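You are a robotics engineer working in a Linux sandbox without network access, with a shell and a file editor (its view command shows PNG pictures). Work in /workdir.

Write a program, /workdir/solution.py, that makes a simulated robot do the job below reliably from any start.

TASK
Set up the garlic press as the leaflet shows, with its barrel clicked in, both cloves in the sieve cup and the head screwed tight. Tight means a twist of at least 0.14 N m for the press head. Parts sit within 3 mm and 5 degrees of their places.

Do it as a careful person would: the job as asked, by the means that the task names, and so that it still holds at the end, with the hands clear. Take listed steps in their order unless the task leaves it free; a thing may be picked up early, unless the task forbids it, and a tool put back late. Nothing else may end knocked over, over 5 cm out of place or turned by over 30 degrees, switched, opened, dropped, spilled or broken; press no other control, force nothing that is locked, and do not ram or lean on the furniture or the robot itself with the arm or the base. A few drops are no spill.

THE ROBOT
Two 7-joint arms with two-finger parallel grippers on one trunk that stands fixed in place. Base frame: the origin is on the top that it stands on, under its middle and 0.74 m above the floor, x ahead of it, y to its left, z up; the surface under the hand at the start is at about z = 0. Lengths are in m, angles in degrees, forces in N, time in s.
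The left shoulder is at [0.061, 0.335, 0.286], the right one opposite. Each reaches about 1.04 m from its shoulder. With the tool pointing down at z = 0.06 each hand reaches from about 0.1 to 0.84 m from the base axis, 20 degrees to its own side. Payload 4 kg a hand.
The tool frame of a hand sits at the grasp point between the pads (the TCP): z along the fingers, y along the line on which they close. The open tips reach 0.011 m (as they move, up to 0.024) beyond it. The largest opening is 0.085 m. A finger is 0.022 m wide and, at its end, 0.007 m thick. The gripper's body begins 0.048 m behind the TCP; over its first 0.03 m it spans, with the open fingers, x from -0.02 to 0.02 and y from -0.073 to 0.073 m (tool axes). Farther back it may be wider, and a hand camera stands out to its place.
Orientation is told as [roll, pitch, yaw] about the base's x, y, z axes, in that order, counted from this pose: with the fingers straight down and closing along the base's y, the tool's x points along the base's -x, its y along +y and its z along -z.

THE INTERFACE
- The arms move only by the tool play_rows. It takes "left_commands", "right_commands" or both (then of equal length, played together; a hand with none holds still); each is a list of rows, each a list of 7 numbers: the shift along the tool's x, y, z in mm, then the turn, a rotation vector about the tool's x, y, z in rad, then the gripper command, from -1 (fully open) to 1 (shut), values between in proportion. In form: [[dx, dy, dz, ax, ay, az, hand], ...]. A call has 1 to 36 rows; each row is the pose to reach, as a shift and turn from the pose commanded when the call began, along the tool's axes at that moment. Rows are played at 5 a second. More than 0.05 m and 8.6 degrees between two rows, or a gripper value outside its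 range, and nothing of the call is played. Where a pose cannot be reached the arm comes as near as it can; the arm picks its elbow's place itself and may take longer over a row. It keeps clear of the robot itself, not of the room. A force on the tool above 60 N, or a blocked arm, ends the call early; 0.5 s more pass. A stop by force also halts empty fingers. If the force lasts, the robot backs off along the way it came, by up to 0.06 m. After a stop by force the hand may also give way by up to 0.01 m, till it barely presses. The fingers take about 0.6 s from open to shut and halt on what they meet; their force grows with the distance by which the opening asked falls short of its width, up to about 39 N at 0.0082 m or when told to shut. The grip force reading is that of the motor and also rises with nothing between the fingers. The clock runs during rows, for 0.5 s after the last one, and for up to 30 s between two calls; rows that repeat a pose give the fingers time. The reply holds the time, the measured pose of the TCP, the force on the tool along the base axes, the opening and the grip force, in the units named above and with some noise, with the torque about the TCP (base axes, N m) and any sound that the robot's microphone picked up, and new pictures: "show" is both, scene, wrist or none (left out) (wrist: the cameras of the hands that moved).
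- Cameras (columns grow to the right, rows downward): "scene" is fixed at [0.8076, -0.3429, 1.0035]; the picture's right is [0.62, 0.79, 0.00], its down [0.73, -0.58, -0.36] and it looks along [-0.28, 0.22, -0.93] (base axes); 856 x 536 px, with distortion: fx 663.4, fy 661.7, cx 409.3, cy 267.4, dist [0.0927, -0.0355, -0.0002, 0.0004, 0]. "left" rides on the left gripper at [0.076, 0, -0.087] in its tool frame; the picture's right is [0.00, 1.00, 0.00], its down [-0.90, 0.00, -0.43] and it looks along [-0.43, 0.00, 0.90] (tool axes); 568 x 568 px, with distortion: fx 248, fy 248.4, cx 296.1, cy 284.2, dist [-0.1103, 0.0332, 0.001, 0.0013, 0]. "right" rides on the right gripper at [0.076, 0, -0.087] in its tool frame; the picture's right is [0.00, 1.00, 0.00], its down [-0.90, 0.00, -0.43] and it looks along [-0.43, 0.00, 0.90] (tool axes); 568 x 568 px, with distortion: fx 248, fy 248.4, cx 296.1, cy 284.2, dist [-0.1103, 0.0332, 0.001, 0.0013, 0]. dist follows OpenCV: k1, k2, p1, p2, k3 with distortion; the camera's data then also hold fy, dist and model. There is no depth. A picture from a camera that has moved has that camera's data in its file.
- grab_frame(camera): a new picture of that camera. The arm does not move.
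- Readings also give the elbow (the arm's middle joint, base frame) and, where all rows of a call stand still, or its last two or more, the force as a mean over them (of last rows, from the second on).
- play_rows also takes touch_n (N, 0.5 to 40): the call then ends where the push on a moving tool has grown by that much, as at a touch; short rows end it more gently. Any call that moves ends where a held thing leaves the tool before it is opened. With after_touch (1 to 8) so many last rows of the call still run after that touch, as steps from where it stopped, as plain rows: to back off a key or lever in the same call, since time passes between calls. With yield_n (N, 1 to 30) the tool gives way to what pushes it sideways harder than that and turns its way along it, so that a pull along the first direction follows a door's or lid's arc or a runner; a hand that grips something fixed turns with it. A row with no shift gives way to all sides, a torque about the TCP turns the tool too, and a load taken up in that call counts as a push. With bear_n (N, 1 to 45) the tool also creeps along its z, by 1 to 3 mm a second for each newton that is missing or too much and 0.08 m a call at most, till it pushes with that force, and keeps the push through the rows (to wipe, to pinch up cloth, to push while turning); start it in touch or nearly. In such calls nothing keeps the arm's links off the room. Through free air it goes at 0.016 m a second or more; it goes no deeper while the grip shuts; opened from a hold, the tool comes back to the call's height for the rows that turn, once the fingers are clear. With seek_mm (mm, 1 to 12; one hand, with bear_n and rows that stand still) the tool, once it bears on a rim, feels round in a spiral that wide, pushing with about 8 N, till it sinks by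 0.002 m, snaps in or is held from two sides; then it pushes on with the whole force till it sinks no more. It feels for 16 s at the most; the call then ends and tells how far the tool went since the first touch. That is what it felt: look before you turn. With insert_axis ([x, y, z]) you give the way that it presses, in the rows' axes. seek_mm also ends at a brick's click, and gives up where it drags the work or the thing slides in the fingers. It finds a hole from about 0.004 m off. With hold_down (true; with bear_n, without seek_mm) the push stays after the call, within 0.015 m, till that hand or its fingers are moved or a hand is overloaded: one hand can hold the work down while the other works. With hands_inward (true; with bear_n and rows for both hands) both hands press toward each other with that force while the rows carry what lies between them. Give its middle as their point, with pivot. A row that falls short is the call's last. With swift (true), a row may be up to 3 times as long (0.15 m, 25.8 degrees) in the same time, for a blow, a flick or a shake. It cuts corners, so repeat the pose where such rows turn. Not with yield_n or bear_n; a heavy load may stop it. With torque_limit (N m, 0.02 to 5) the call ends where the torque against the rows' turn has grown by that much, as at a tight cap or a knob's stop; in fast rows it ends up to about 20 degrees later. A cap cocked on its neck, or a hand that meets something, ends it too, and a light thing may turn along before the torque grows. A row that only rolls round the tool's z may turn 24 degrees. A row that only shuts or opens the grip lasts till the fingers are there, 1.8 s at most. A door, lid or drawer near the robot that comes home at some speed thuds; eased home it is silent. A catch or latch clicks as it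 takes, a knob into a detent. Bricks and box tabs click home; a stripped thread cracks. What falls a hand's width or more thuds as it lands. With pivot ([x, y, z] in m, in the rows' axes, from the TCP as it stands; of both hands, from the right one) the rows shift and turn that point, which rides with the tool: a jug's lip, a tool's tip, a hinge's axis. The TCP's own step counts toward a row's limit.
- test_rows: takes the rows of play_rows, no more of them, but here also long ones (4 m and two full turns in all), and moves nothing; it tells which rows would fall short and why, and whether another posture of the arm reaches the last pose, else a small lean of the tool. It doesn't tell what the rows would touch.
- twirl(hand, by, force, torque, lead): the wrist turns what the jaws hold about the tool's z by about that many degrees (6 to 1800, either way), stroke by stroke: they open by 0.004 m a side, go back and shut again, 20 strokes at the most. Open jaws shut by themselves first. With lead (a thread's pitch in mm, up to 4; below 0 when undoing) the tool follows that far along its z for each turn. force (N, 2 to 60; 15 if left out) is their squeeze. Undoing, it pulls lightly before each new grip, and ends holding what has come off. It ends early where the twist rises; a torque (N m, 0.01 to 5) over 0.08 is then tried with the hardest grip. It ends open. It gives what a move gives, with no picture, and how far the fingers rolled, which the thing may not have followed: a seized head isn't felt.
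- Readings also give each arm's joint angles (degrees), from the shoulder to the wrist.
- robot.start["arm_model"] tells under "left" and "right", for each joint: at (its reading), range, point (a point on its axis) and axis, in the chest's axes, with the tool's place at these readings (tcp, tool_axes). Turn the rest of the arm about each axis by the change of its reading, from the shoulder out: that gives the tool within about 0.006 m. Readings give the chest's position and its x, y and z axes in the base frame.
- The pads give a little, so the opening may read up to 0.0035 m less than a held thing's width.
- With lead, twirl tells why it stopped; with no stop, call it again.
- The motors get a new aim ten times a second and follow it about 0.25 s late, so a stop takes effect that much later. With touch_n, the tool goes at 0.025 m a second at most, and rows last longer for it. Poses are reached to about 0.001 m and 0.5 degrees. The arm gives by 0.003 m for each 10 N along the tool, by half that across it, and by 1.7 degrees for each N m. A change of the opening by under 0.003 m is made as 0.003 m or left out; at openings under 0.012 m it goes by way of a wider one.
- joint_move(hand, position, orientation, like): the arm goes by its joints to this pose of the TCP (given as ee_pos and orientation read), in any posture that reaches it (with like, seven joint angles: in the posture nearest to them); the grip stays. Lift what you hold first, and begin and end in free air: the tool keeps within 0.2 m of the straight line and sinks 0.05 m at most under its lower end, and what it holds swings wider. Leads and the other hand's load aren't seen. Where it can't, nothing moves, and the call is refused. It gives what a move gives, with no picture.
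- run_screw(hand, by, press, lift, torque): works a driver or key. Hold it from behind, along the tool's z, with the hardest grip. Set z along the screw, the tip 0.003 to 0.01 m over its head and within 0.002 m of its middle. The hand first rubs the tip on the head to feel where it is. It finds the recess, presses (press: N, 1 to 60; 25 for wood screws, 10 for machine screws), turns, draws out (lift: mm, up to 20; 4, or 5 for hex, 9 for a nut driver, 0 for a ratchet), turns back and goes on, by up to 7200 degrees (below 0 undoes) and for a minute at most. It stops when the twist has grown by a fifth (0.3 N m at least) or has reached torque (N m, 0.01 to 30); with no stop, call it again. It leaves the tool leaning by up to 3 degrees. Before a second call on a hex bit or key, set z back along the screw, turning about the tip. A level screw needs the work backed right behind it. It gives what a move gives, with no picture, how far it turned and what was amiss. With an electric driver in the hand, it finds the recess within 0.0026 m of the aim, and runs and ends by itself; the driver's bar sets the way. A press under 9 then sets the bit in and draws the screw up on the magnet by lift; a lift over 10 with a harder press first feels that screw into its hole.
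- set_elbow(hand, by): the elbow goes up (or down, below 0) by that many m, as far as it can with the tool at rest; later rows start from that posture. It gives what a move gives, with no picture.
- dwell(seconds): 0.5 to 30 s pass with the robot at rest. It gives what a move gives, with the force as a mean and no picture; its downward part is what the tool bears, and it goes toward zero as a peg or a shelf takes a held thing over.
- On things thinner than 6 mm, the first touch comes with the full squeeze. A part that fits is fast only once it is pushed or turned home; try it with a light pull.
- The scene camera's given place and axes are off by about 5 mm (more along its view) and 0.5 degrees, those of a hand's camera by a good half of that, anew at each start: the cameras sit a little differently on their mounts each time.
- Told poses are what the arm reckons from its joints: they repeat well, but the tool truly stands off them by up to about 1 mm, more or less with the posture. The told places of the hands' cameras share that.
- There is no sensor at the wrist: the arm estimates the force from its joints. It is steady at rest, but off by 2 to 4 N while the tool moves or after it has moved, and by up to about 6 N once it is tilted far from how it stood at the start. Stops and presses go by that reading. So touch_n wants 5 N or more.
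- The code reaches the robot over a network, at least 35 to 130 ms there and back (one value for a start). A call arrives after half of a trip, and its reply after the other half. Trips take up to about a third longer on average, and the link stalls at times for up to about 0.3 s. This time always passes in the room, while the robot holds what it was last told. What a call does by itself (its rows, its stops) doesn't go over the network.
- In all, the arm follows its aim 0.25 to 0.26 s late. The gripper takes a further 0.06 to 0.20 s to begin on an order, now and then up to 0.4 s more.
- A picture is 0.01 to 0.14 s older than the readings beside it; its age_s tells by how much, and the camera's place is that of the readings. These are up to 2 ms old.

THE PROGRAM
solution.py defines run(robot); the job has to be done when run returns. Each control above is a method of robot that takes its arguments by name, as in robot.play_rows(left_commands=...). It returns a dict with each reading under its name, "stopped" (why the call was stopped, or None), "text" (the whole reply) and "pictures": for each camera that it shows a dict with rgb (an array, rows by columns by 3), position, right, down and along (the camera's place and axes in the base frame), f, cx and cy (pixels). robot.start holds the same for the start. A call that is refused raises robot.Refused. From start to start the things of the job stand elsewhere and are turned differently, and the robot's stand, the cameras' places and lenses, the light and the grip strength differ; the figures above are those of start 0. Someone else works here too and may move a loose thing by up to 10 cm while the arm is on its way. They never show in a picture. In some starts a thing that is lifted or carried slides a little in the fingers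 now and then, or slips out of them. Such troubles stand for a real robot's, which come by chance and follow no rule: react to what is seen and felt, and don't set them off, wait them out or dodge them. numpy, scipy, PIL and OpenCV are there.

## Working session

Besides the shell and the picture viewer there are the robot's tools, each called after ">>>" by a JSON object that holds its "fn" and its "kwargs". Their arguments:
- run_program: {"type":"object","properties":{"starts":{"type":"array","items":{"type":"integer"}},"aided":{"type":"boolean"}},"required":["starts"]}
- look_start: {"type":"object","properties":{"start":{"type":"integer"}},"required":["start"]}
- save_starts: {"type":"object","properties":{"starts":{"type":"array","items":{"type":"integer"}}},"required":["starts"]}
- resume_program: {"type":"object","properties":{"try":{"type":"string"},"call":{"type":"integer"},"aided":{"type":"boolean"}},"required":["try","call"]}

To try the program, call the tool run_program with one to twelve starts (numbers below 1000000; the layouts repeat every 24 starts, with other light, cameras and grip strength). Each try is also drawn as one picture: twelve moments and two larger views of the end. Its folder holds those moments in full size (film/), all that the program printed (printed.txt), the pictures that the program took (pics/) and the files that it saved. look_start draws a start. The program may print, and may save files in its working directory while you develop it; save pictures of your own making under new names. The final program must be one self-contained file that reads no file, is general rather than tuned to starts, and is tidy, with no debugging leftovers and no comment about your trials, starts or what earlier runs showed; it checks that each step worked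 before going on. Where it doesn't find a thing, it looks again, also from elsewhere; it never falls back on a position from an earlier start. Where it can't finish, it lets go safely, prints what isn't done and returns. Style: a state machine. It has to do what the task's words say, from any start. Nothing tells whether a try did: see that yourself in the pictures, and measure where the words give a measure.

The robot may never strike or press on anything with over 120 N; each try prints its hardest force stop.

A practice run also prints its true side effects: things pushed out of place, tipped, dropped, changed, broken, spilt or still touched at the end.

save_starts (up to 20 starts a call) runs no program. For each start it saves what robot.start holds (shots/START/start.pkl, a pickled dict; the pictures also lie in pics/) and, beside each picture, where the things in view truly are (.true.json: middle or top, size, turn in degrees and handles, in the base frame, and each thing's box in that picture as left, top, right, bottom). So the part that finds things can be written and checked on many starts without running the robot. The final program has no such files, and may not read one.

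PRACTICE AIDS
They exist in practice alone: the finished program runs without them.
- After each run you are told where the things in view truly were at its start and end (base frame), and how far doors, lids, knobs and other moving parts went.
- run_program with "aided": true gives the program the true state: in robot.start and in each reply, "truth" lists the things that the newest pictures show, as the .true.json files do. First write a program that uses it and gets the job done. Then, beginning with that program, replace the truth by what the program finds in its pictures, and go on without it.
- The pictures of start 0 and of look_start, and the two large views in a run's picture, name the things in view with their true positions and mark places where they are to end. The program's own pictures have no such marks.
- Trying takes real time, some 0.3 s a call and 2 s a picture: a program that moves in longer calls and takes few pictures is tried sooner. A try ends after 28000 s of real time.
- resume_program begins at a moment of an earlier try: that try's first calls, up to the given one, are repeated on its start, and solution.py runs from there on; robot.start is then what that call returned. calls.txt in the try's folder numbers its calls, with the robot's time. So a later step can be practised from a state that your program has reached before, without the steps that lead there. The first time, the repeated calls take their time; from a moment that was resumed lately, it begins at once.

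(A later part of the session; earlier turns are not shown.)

>>> {"fn": "run_program", "kwargs": {"starts": [1], "aided": true}}

```text
start 1: the program ran to its end; ended at 249 s after 150 calls; force stops 0; side effects: none; picture: runs/020_start1/film.png
truly, at the start (base frame, m): press stand middle [0.452, -0.216, 0.044], turned -95.0 degrees; steel catch cup middle [0.501, -0.063, 0.016], turned 105.0 degrees; press yoke middle [0.706, -0.064, 0.005], turned 47.0 degrees; steel sieve cup middle [0.85, -0.231, 0.022], turned -141.0 degrees; plump garlic clove middle [0.252, -0.045, 0.011], turned 6.0 degrees; plump garlic clove middle [0.289, -0.036, 0.011], turned 22.0 degrees; brass barrel middle [0.72, -0.248, 0.029], turned -80.0 degrees; press head middle [0.598, -0.246, 0.027], turned 102.0 degrees; leaflet middle [0.571, 0.219, 0.133], turned 5.0 degrees; white saucer middle [0.272, -0.041, 0.008], turned 13.0 degrees
truly, at the end (base frame, m): press stand middle [0.452, -0.216, 0.044], turned -95.0 degrees; steel catch cup middle [0.452, -0.216, 0.031], turned 116.0 degrees; press yoke middle [0.452, -0.216, 0.075], turned 85.0 degrees; steel sieve cup middle [0.451, -0.217, 0.083], turned -135.0 degrees; plump garlic clove middle [0.252, -0.045, 0.011], turned 6.0 degrees; plump garlic clove middle [0.298, -0.048, 0.01], turned 19.0 degrees; brass barrel middle [0.452, -0.216, 0.087], turned -96.0 degrees; press head middle [0.598, -0.246, 0.027], turned 102.0 degrees
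43:approach: the yoke or a neighbour has moved
128:grasp: the right arm stopped short: stopped in row 3 (right hand): the held thing left the tool; the commanded pose is now the measured one
135:approach: the first clove or a neighbour has moved
136:plan: no way to take the first clove
137:plan: no way to take the first clove
138:plan: no way to take the first clove
139:plan: no way to take the first clove
140:plan: no way to take the first clove
141:plan: no way to take the first clove
142:plan: no way to take the first clove
143:plan: no way to take the first clove
144:plan: no way to take the first clove
145:plan: no way to take the first clove
146:plan: no way to take the first clove
147:plan: no way to take the first clove
148:plan: no way to take the first clove
Not done: the first clove is not in place; the second clove is not in place; the head is not in place; the head is not tight. Last trouble: no way to take the first clove
calls 150 robot 249s cpu 46s wall 244s
```

```bash
cd /workdir; cat > dev/lg.sh <<'E'
#!/bin/bash
# lg.sh run from to [regex to drop]
f=$(ls -d /workdir/runs/$(printf %03d ${1%%_*})_start$( [[ $1 == *_* ]] && echo ${1##*_} || echo '*' ) | head -1)/log.txt
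awk -v a=$2 -v b=$3 '{n=substr($0,2,index($0,"]")-2); split(n,x," "); if (x[1]+0>=a && x[1]+0<=b) print}' $f | grep -vE "${4:-XXXX}" | sed -E 's/^\[ *([0-9]+) +[0-9.]+\] +/\1 /; s/, /,/g; s/ true tilt/ tt/' | cut -c1-210
E
chmod +x dev/lg.sh; dev/lg.sh 20 40 136 "follow (saucer|head|second|stand None)|pic |STATE (NEXT|PLAN)"
```

```text
40 play_ r 2  [695.5,-75.8,106.4] [-0.1,-14.9,47.3] F [-1.8,1.7,-1.1] Mz -0.11 w 0.0851 0.0 q7 -145.9 
41 follow yoke True m0.90 s1.00 M4.3 (706.8,-63.8,5.0) lean0.0 yaw47.4 d1.0   ERR[0.8 0.2 0. ] tt0 yaw47.0
42 play_ r 4  [704.9,-66.2,58.5] [0.3,-15.1,47.2] F [-1.1,-1.2,-0.1] Mz -0.01 w 0.0851 0.0 q7 -145.2 
43 follow yoke False m0.12 s1.00 M-1.8 (710.4,-64.2,5.0) lean0.0 yaw50.2 d1.0   ERR[ -9.6 -71.2   0. ] tt0 yaw46.0
43 search yoke (720.0,3.3,5.0) lean0.0 yaw46.2  ERR[ 0.  -3.7  0. ] tt0 yaw46.0
43 TROUBLE approach Trouble('the yoke or a neighbour has moved')
43 STATE RECOVER yoke
44 play_ r 3  [704.9,-66.4,58.6] [0.3,-15.1,47.2] F [-1.1,-1.3,0.0] Mz 0.0 w 0.0851 0.0 q7 -145.2 
44 plan right w72 a15 tilt15 c2.0+0.8 SEAT (452.5,-216.1,75.0) lean0.0 yaw85.2
44 STATE APPROACH yoke
45 joint r 0  [708.5,-8.5,106.2] [0.1,-14.7,45.9] F [0.6,1.0,-1.7] Mz -0.11 w 0.0851 0.0 q7 -146.3 
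46 play_ r 3  [708.7,-8.9,106.5] [0.1,-14.8,45.9] F [0.6,1.0,-1.8] Mz -0.1 w 0.0851 0.0 q7 -146.3 
47 play_ r 2  [708.0,-8.9,107.2] [0.0,-15.3,46.5] F [-1.3,1.2,-1.5] Mz -0.19 w 0.0851 0.1 q7 -145.4 
48 follow yoke True m0.93 s1.00 M4.4 (720.6,7.7,5.0) lean0.0 yaw46.4 d1.0   ERR[0.6 0.7 0. ] tt0 yaw46.0
49 play_ r 4  [718.3,5.2,57.7] [0.0,-15.3,46.5] F [0.8,1.2,-1.7] Mz -0.02 w 0.0851 0.0 q7 -145.8 
50 follow yoke True m0.87 s1.00 M4.1 (720.6,8.1,5.0) lean0.0 yaw46.4 d0.8   ERR[0.6 1.1 0. ] tt0 yaw46.0
50 STATE GRASP yoke
51 play_ r 2  [719.9,7.6,46.1] [-0.3,-14.4,46.0] F [-2.0,2.0,-1.0] Mz -0.12 w 0.0851 0.1 q7 -147.2 
52 play_ r 3 {'touch_n': 9} [724.7,12.7,19.4] [0.1,-15.1,46.4] F [0.2,2.3,-1.8] Mz -0.07 w 0.0851 0.0 q7 -146.1 
53 play_ r 3  [724.8,12.5,19.7] [0.1,-15.1,46.4] F [-1.6,1.4,-0.7] Mz -0.11 w 0.072 36.5 q7 -146.2 
54 play_ r 4  [724.4,12.6,54.5] [0.1,-15.1,46.4] F [-0.4,1.1,-5.6] Mz -0.08 w 0.072 37.0 q7 -147.0 
54 STATE CARRY yoke
55 joint r 0  [453.1,-209.7,132.2] [0.1,-15.1,85.2] F [0.4,0.0,-4.0] Mz 0.03 w 0.072 36.9 q7 -82.1 
55 STATE FIT yoke
56 in_hand ['m0.84 s0.91 M3.5','m0.84 s0.91 M3.5','m0.18 s0.92 M-1.2','m0.34 s0.91 M-0.1','m0.27 s0.90 M-0.6','m0.86 s0.91 M3.6'] vs nominal [-0.4 -0.   0.2 -0.   0.1  0. ] (452.6,-215.7,117.5) lean0.1 yaw85.2 
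56 follow stand True m0.88 s0.54 M3.1 (452.5,-216.1,0.0) lean0.0 yaw85.3 d1.0   ERR[ 0.5 -0.1  0. ] tt0 yaw-95.0
56 follow first clove True m0.75 s1.00 M2.6 (291.8,-42.3,11.2) lean0.0 yaw-68.3 d2.8   ERR[ 2.8 -6.3  0.2] tt9 yaw22.0
57 play_ r 3  [452.9,-209.9,122.4] [0.1,-15.1,85.2] F [0.2,0.7,-2.9] Mz -0.03 w 0.072 36.3 q7 -81.2 
58 in_hand ['m0.84 s0.91 M3.5','m0.83 s0.91 M3.5','m0.20 s0.92 M-1.1','m0.39 s0.91 M0.3','m0.31 s0.90 M-0.3','m0.86 s0.91 M3.6'] vs nominal [-0.4 -0.   0.2 -0.   0.1  0. ] (452.4,-215.9,107.7) lean0.1 yaw85.2  
58 follow stand True m0.90 s0.55 M3.2 (452.6,-215.8,0.0) lean0.0 yaw85.3 d0.9   ERR[0.6 0.2 0. ] tt0 yaw-95.0
58 follow first clove True m0.87 s0.88 M2.5 (292.1,-42.8,11.2) lean0.0 yaw-67.8 d2.8   ERR[ 3.1 -6.8  0.2] tt9 yaw22.0
59 play_ r 3  [452.8,-209.8,110.9] [-0.1,-14.8,85.3] F [-1.3,0.7,-3.1] Mz -0.04 w 0.072 36.3 q7 -80.5 
60 play_ r 7 {'touch_n': 8} [453.4,-209.6,89.2] [0.0,-15.4,85.4] F [-2.7,1.6,2.1] Mz -0.13 w 0.072 36.5 q7 -77.5 
60 STATE RELEASE yoke
61 play_ r 3  [453.4,-209.6,89.2] [-0.1,-15.4,85.4] F [-0.7,0.7,-1.3] Mz -0.04 w 0.0851 0.0 q7 -77.4 
62 play_ r 4  [451.9,-225.9,146.2] [-0.1,-15.3,85.4] F [-0.1,0.0,-1.2] Mz 0.08 w 0.0851 0.0 q7 -80.3 
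62 STATE CHECK yoke
63 play_ r 3  [452.0,-225.9,145.9] [-0.1,-15.3,85.4] F [0.0,0.0,-1.2] Mz 0.07 w 0.0851 0.1 q7 -80.3 
64 joint r 0  [412.1,-191.9,168.6] [0.1,5.0,150.0] F [0.2,0.5,-1.4] Mz -0.08 w 0.0851 0.1 q7 -59.2 
65 follow stand True m0.79 s1.00 M4.7 (452.9,-216.2,0.0) lean0.0 yaw85.3 d1.1   ERR[ 0.9 -0.2  0. ] tt0 yaw-95.0
65 follow first clove True m0.68 s1.00 M1.9 (292.5,-41.3,11.2) lean0.0 yaw-63.1 d2.1   ERR[ 3.5 -5.3  0.2] tt9 yaw22.0
65 measure yoke ['m0.71 s0.92 M2.6 (-0.0,0.1,73.9) lean0.3 yaw0.1']   ERR[ 0.9 -0.2  0. ] tt0 yaw85.0
65 STATE INSPECT barrel
66 joint r 0  [649.7,-226.4,155.9] [-0.1,19.9,165.1] F [-0.4,1.2,-0.2] Mz -0.14 w 0.0851 0.0 q7 -39.9 
67 follow barrel True m0.82 s1.00 M5.5 (719.9,-248.6,0.0) lean0.0 yaw0.0 d1.1   ERR[-0.1 -0.6  0. ] tt0 yaw-80.0
67 follow sieve cup True m0.63 s1.00 M2.4 (849.9,-230.4,0.0) lean0.0 yaw0.0 d1.4   ERR[-0.1  0.6  0. ] tt0 yaw-141.0
67 plan right w47 a0 tilt0 c0.4+0.9 SEAT (452.9,-216.2,58.0) lean0.0 yaw10.3
67 STATE APPROACH barrel
68 joint r 0  [720.1,-248.7,138.8] [0.0,0.2,150.1] F [-0.2,0.6,0.2] Mz 0.02 w 0.0851 0.0 q7 -37.0 
69 play_ r 3  [720.0,-248.6,138.8] [0.0,0.2,150.1] F [-0.3,0.6,0.3] Mz 0.02 w 0.0623 0.0 q7 -37.0 
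70 play_ r 2  [719.4,-248.6,139.2] [-0.3,-0.3,150.1] F [-0.6,0.2,1.6] Mz 0.01 w 0.0623 0.1 q7 -36.8 
71 follow barrel True m0.84 s1.00 M4.8 (720.5,-248.8,0.0) lean0.0 yaw-0.0 d1.0   ERR[ 0.5 -0.8  0. ] tt0 yaw-80.0
71 follow sieve cup True m0.57 s1.00 M1.9 (849.3,-231.0,0.0) lean0.0 yaw0.0 d1.0   ERR[-0.7 -0.   0. ] tt0 yaw-141.0
72 play_ r 4  [720.4,-249.0,89.4] [0.4,0.1,150.1] F [1.3,2.1,-0.1] Mz -0.04 w 0.0623 0.1 q7 -37.1 
73 follow barrel True m0.83 s1.00 M4.8 (720.5,-248.9,0.0) lean0.0 yaw-0.0 d0.9   ERR[ 0.5 -0.9  0. ] tt0 yaw-80.0
73 follow sieve cup True m0.50 s1.00 M1.3 (849.6,-231.3,0.0) lean0.0 yaw0.0 d0.9   ERR[-0.4 -0.3  0. ] tt0 yaw-141.0
73 STATE GRASP barrel
74 play_ r 2  [720.5,-248.5,77.5] [0.1,0.0,149.6] F [-0.9,0.1,0.1] Mz -0.14 w 0.0623 0.0 q7 -37.4 
75 play_ r 3 {'touch_n': 9} [720.7,-249.6,49.5] [0.0,0.0,150.1] F [0.8,0.4,0.1] Mz 0.07 w 0.0623 0.0 q7 -36.8 
76 play_ r 3  [720.8,-249.5,49.7] [0.0,0.1,150.1] F [0.9,0.6,-0.2] Mz 0.06 w 0.0471 36.1 q7 -36.8 
77 play_ r 4  [721.2,-249.6,84.0] [0.0,0.0,150.1] F [0.2,-0.2,-4.3] Mz -0.11 w 0.0471 36.6 q7 -36.8 
77 STATE CARRY barrel
78 joint r 0  [720.8,-249.7,90.2] [0.0,0.1,150.1] F [-1.8,1.2,-3.6] Mz -0.16 w 0.0471 36.8 q7 -36.8 
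79 joint r 0  [452.4,-216.2,164.7] [0.1,0.0,160.4] F [1.2,1.2,-3.4] Mz -0.08 w 0.0471 36.9 q7 -36.5 
79 STATE FIT barrel
80 in_hand ['m0.86 s0.60 M2.9','m0.74 s0.61 M2.3','m0.41 s0.68 M0.4','m0.64 s0.78 M2.1','m0.28 s0.64 M-0.4','m0.88 s0.61 M3.0'] vs nominal [-0.6  0.   0.4  0.  -0.1 -0. ] (451.7,-216.1,115.0) lean0.1 yaw10.4   
80 follow stand True m0.83 s0.77 M4.0 (452.3,-216.3,0.0) lean0.0 yaw85.3 d1.1   ERR[ 0.3 -0.3  0. ] tt0 yaw-95.0
81 play_ r 4  [452.4,-216.3,143.1] [0.1,0.0,160.4] F [-0.8,0.4,-3.5] Mz 0.04 w 0.0471 36.9 q7 -36.6 
82 in_hand ['m0.91 s0.60 M3.2','m0.73 s0.62 M2.3','m0.44 s0.67 M0.6','m0.64 s0.78 M2.2','m0.30 s0.65 M-0.3','m0.91 s0.61 M3.2'] vs nominal [-0.6  0.   0.4  0.  -0.1 -0. ] (451.7,-216.2,93.4) lean0.1 yaw10.4   E
82 follow stand True m0.75 s0.73 M3.2 (451.9,-216.3,0.0) lean0.0 yaw85.3 d1.0   ERR[-0.1 -0.3  0. ] tt0 yaw-95.0
83 play_ r 2  [452.8,-217.1,134.1] [-0.3,0.3,160.4] F [1.1,-0.6,-1.7] Mz 0.11 w 0.0471 36.6 q7 -36.3 
84 play_ r 7 {'touch_n': 8} [453.1,-216.5,118.5] [0.2,-0.1,160.4] F [-0.8,-0.9,-2.4] Mz -0.08 w 0.0471 35.9 q7 -36.6 stopped in row 7 (right hand): the force on the tool changed
85 play_ r 9 {'bear_n': 7} [453.7,-216.2,118.3] [-0.3,0.2,149.3] F [-1.2,2.9,5.2] Mz -0.11 w 0.0471 37.1 q7 -45.4 
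86 play_ r 9 {'bear_n': 7} [453.3,-217.1,115.9] [-0.1,0.1,138.3] F [-1.2,-0.6,2.9] Mz -0.11 w 0.0471 36.9 q7 -54.3 
87 play_ r 9 {'bear_n': 7} [453.5,-217.3,108.5] [-0.1,0.4,127.9] F [0.8,-1.4,4.8] Mz 0.3 w 0.0467 36.3 q7 -62.9 
88 play_ r 2 {'touch_n': 15} [453.6,-217.3,108.4] [0.0,0.1,127.8] F [2.8,-0.6,5.2] Mz 0.28 w 0.0467 36.3 q7 -62.7 
89 play_ r 6 {'bear_n': 32} [453.7,-217.0,107.1] [0.0,0.1,127.4] F [-5.5,-4.0,30.4] Mz 0.04 w 0.0467 36.2 q7 -62.9 
90 play_ r 6 {'bear_n': 45} [453.7,-217.0,106.0] [0.0,0.1,127.4] F [-9.1,-4.2,42.9] Mz 0.06 w 0.0467 36.4 q7 -62.9  heard: snap
90 STATE RELEASE barrel
91 play_ r 3  [453.3,-217.1,106.0] [0.0,0.1,127.5] F [1.5,0.4,-0.6] Mz 0.0 w 0.0623 0.0 q7 -62.8 
92 play_ r 5  [451.6,-216.0,145.0] [0.3,-0.4,127.4] F [-1.3,0.8,-1.1] Mz -0.15 w 0.0623 0.0 q7 -63.5 
92 STATE CHECK barrel
93 play_ r 3  [451.6,-216.0,144.9] [0.3,-0.4,127.4] F [-1.4,0.7,-1.2] Mz -0.16 w 0.0851 0.0 q7 -63.5 
94 joint r 0  [410.5,-192.4,150.6] [-0.1,5.3,150.0] F [0.3,1.5,-2.4] Mz -0.07 w 0.0851 0.1 q7 -59.0 
95 follow stand True m0.78 s1.00 M4.8 (452.8,-216.4,0.0) lean0.0 yaw85.3 d1.0   ERR[ 0.8 -0.4  0. ] tt0 yaw-95.0
95 follow first clove True m0.87 s1.00 M2.8 (290.7,-37.9,11.2) lean0.0 yaw-71.1 d2.1   ERR[ 1.7 -1.9  0.2] tt9 yaw22.0
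95 measure barrel ['m0.78 s1.00 M4.1 (0.3,0.0,57.9) lean0.8 yaw-107.9']   ERR[ 0.7 -0.4  0. ] tt0 yaw-96.0
95 plan right w40 a15 tilt15 c1.4+1.5 SEAT (452.8,-216.4,88.0) lean0.0 yaw10.3
95 STATE APPROACH sieve cup
96 joint r 0  [822.4,-231.5,141.3] [0.1,14.7,179.9] F [-2.0,-0.1,0.0] Mz 0.05 w 0.0851 0.1 q7 -9.3 
97 play_ r 3  [822.3,-231.5,141.5] [-0.2,15.1,179.8] F [-1.1,1.9,-0.1] Mz -0.01 w 0.0564 0.2 q7 -9.3 
98 play_ r 2  [822.4,-231.3,141.4] [0.1,14.7,-179.6] F [0.2,0.0,0.1] Mz 0.02 w 0.0564 0.0 q7 -8.7 
99 follow sieve cup True m0.85 s1.00 M3.5 (851.0,-231.3,0.0) lean0.0 yaw0.0 d1.0   ERR[ 1.  -0.3  0. ] tt0 yaw-141.0
100 play_ r 4  [837.0,-231.1,93.6] [0.3,15.2,-179.9] F [1.0,0.2,-0.8] Mz -0.03 w 0.0564 0.0 q7 -9.2 
101 follow sieve cup True m0.73 s1.00 M3.1 (850.6,-231.6,0.0) lean0.0 yaw0.0 d0.8   ERR[ 0.6 -0.6  0. ] tt0 yaw-141.0
101 STATE GRASP sieve cup
102 play_ r 2  [839.5,-231.7,82.5] [-0.2,15.0,180.0] F [-1.0,0.2,-1.0] Mz -0.12 w 0.0564 0.0 q7 -8.9 
103 play_ r 3 {'touch_n': 9} [846.9,-231.9,54.3] [-0.2,14.9,179.9] F [-1.4,-0.3,-0.1] Mz -0.12 w 0.0564 0.1 q7 -8.7 
104 play_ r 3  [846.9,-231.8,54.5] [-0.2,14.9,179.9] F [-1.9,-0.1,-0.5] Mz -0.14 w 0.0396 36.7 q7 -8.7 
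105 play_ r 4  [846.8,-231.6,89.7] [-0.2,14.9,179.9] F [0.4,-0.2,-2.8] Mz -0.08 w 0.0396 36.9 q7 -8.5 
105 STATE CARRY sieve cup
106 joint r 0  [736.5,-199.0,94.3] [-0.3,14.9,-175.6] F [1.5,1.0,-1.1] Mz -0.16 w 0.0396 36.6 q7 -10.1 
107 joint r 0  [448.4,-216.8,195.5] [0.1,14.9,-169.8] F [-1.1,0.7,-2.1] Mz -0.2 w 0.0396 36.6 q7 -11.5 
107 STATE FIT sieve cup
108 in_hand ['m0.88 s0.78 M3.5','m0.88 s0.79 M3.5','m0.60 s0.83 M1.7','m0.67 s0.85 M2.1','m0.65 s0.75 M1.9','m0.89 s0.78 M3.6'] vs nominal [-0.   0.  -0.3 -0.   0.1 -0. ] (452.0,-216.2,141.0) lean0.1 yaw10.2   
108 follow stand True m0.82 s0.74 M4.2 (453.1,-216.4,0.0) lean0.0 yaw85.4 d1.2   ERR[ 1.1 -0.4  0. ] tt0 yaw-95.0
109 play_ r 3  [449.9,-217.1,184.5] [0.1,14.9,-169.8] F [0.1,2.2,-2.4] Mz -0.12 w 0.0396 37.1 q7 -11.6 
110 in_hand ['m0.88 s0.78 M3.5','m0.87 s0.79 M3.5','m0.54 s0.85 M1.3','m0.67 s0.85 M2.1','m0.60 s0.74 M1.6','m0.88 s0.78 M3.5'] vs nominal [-0.   0.  -0.3 -0.   0.1 -0. ] (453.5,-216.5,130.0) lean0.1 yaw10.2   
110 follow stand True m0.81 s0.73 M3.9 (453.2,-216.0,0.0) lean0.0 yaw85.4 d1.2   ERR[ 1.2 -0.   0. ] tt0 yaw-95.0
111 play_ r 3  [449.4,-216.2,174.1] [0.1,14.9,-169.8] F [-0.4,1.7,-2.8] Mz -0.03 w 0.0396 37.0 q7 -12.2 
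112 play_ r 9 {'touch_n': 8} [449.6,-216.1,143.3] [0.1,14.9,-169.8] F [0.1,0.9,-2.9] Mz 0.0 w 0.0396 36.5 q7 -12.4 
112 STATE RELEASE sieve cup
113 play_ r 3  [449.7,-216.2,143.3] [-0.4,14.7,-169.9] F [1.1,1.4,-2.2] Mz -0.02 w 0.0559 0.0 q7 -11.3 
114 play_ r 4  [434.8,-219.6,201.8] [-0.4,15.0,-169.9] F [-0.6,-0.5,-0.8] Mz -0.06 w 0.0559 0.0 q7 -10.1 
114 STATE CHECK sieve cup
115 play_ r 3  [434.8,-219.6,201.6] [-0.4,15.0,-169.9] F [-0.6,-0.6,-0.8] Mz -0.09 w 0.0849 0.0 q7 -10.1 
116 joint r 0  [407.8,-227.8,154.2] [0.2,5.0,-164.9] F [0.1,1.1,-1.5] Mz -0.01 w 0.0849 0.1 q7 -2.2 
117 follow stand True m0.80 s1.00 M5.5 (453.0,-216.3,0.0) lean0.0 yaw85.3 d1.0   ERR[ 1.  -0.3  0. ] tt0 yaw-95.0
117 follow first clove True m0.74 s1.00 M2.0 (290.0,-37.2,11.2) lean0.0 yaw-75.3 d2.0   ERR[ 1.  -1.2  0.2] tt9 yaw22.0
117 measure sieve cup ['m0.83 s1.00 M3.5 (-0.1,0.5,61.0) lean0.5 yaw-75.2']   ERR[ 2.  1. -0.] tt0 yaw-135.0
117 plan right w14 a0 tilt0 c1.9+0.8 SEAT (453.0,-216.3,122.0) lean0.0 yaw-109.7
117 STATE APPROACH first clove
118 joint r 0  [288.6,-34.3,123.2] [-0.1,0.1,-75.1] F [-0.8,0.6,0.4] Mz -0.1 w 0.0849 0.2 q7 54.2 
119 play_ r 3  [288.8,-34.3,123.1] [-0.1,0.1,-75.1] F [-0.9,0.6,0.5] Mz -0.09 w 0.0237 0.2 q7 54.2 
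120 play_ r 2  [289.2,-34.5,123.0] [0.1,-0.2,-75.6] F [-1.8,-0.8,-2.1] Mz -0.03 w 0.0237 0.1 q7 53.3 
121 follow first clove True m0.83 s1.00 M2.0 (290.0,-38.0,11.2) lean0.0 yaw-74.9 d0.9   ERR[ 1.  -2.   0.2] tt9 yaw22.0
122 play_ r 4  [289.5,-35.1,73.8] [0.1,-0.1,-75.0] F [-1.8,-0.5,0.1] Mz -0.15 w 0.0237 0.0 q7 53.8 
123 follow first clove True m0.85 s1.00 M2.1 (289.3,-36.3,11.2) lean0.0 yaw-71.7 d0.8   ERR[ 0.3 -0.3  0.2] tt9 yaw22.0
124 play_ r 2  [288.3,-33.5,72.9] [0.0,0.4,-71.8] F [-0.3,0.3,-0.5] Mz -0.02 w 0.0237 0.0 q7 56.6 
125 follow first clove True m0.87 s1.00 M2.1 (289.1,-36.4,11.2) lean0.0 yaw-70.9 d0.8   ERR[ 0.1 -0.4  0.2] tt9 yaw22.0
125 STATE GRASP first clove
126 play_ r 2  [288.4,-33.2,61.9] [0.1,-0.1,-70.8] F [0.3,0.3,-0.8] Mz 0.03 w 0.0237 0.0 q7 56.5 
127 play_ r 3 {'touch_n': 9} [287.8,-33.9,33.2] [0.1,-0.1,-70.8] F [-1.0,-1.7,-1.9] Mz 0.05 w 0.0237 0.1 q7 56.2 
128 play_ r 3  [288.1,-33.8,33.3] [-0.3,-0.2,-70.8] F [0.2,0.0,-1.8] Mz 0.04 w 0.0129 0.0 q7 56.4 stopped in row 3 (right hand): the held thing left the tool;
128 TROUBLE grasp Trouble('the right arm stopped short: stopped in row 3 (right hand): the held thing left the tool; the commanded pose is now the measured one')
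128 STATE RECOVER first clove
129 play_ r 3  [288.4,-33.8,63.3] [-0.2,-0.1,-70.8] F [-1.0,-0.4,-1.0] Mz -0.13 w 0.0131 0.7 q7 56.2 
130 play_ r 3  [288.4,-33.7,93.4] [-0.2,-0.2,-70.8] F [0.8,1.0,-2.0] Mz -0.17 w 0.0131 0.1 q7 56.1 
131 play_ r 3  [288.4,-33.7,93.2] [-0.2,-0.2,-70.8] F [0.8,0.9,-2.0] Mz -0.18 w 0.0851 0.0 q7 56.1 
131 plan right w14 a0 tilt0 c1.6+1.0 SEAT (453.0,-216.3,122.0) lean0.0 yaw-109.7
131 STATE APPROACH first clove
132 joint r 0  [287.5,-34.0,122.2] [0.0,0.0,-85.9] F [-0.2,2.4,-2.7] Mz -0.06 w 0.0851 0.1 q7 40.8 
133 play_ r 3  [288.2,-33.8,121.3] [0.0,0.0,-85.9] F [-0.4,0.1,-0.5] Mz -0.01 w 0.0239 0.0 q7 40.9 
134 play_ r 2  [288.3,-33.7,122.3] [0.0,0.0,-85.9] F [0.4,0.1,-2.7] Mz -0.01 w 0.0239 0.1 q7 40.9 
135 follow first clove False m0.15 s1.00 M-0.8 (285.7,-37.6,11.2) lean0.0 yaw-70.4 d0.8   ERR[-12.3  10.4   1.2] tt42 yaw19.0
135 search first clove (299.1,-40.2,11.2) lean0.0 yaw89.9  ERR[1.1 7.8 1.2] tt42 yaw19.0
135 TROUBLE approach Trouble('the first clove or a neighbour has moved')
135 STATE RECOVER first clove
136 play_ r 3  [288.2,-33.7,122.2] [0.0,0.0,-85.9] F [0.5,0.0,-2.7] Mz 0.01 w 0.0851 0.0 q7 40.9 
136 TROUBLE plan Trouble('no way to take the first clove')
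136 STATE RECOVER first clove
```

```bash
cd /workdir; ls; wc -l src/*.py dev/*.py
```

```text
dev
pics
runs
shots
solution.py
src
start0
tmp
   267 src/a_geometry.py
    65 src/b_things.py
   189 src/c_arm.py
   272 src/d_room.py
   275 src/e_vision.py
   120 src/f_eyes.py
   233 src/g_plans.py
   396 src/h_job.py
    40 dev/base0.py
     7 dev/build.py
    88 dev/devtail.py
    18 dev/ex1.py
    10 dev/ex10.py
    26 dev/ex2.py
    18 dev/ex3.py
    31 dev/ex4.py
    28 dev/ex5.py
    10 dev/ex6.py
    31 dev/ex7.py
    15 dev/ex8.py
    28 dev/ex8b.py
    15 dev/ex9.py
    34 dev/exlib.py
    88 dev/geo.py
    41 dev/ik0.py
    92 dev/lib.py
    18 dev/mont.py
    15 dev/show.py
    14 dev/t_class.py
     8 dev/t_class2.py
    34 dev/t_dims.py
    20 dev/t_find.py
     9 dev/t_leaf.py
    19 dev/t_leaf2.py
    20 dev/t_plan.py
    20 dev/t_search.py
    21 dev/vis0.py
  2635 total
```

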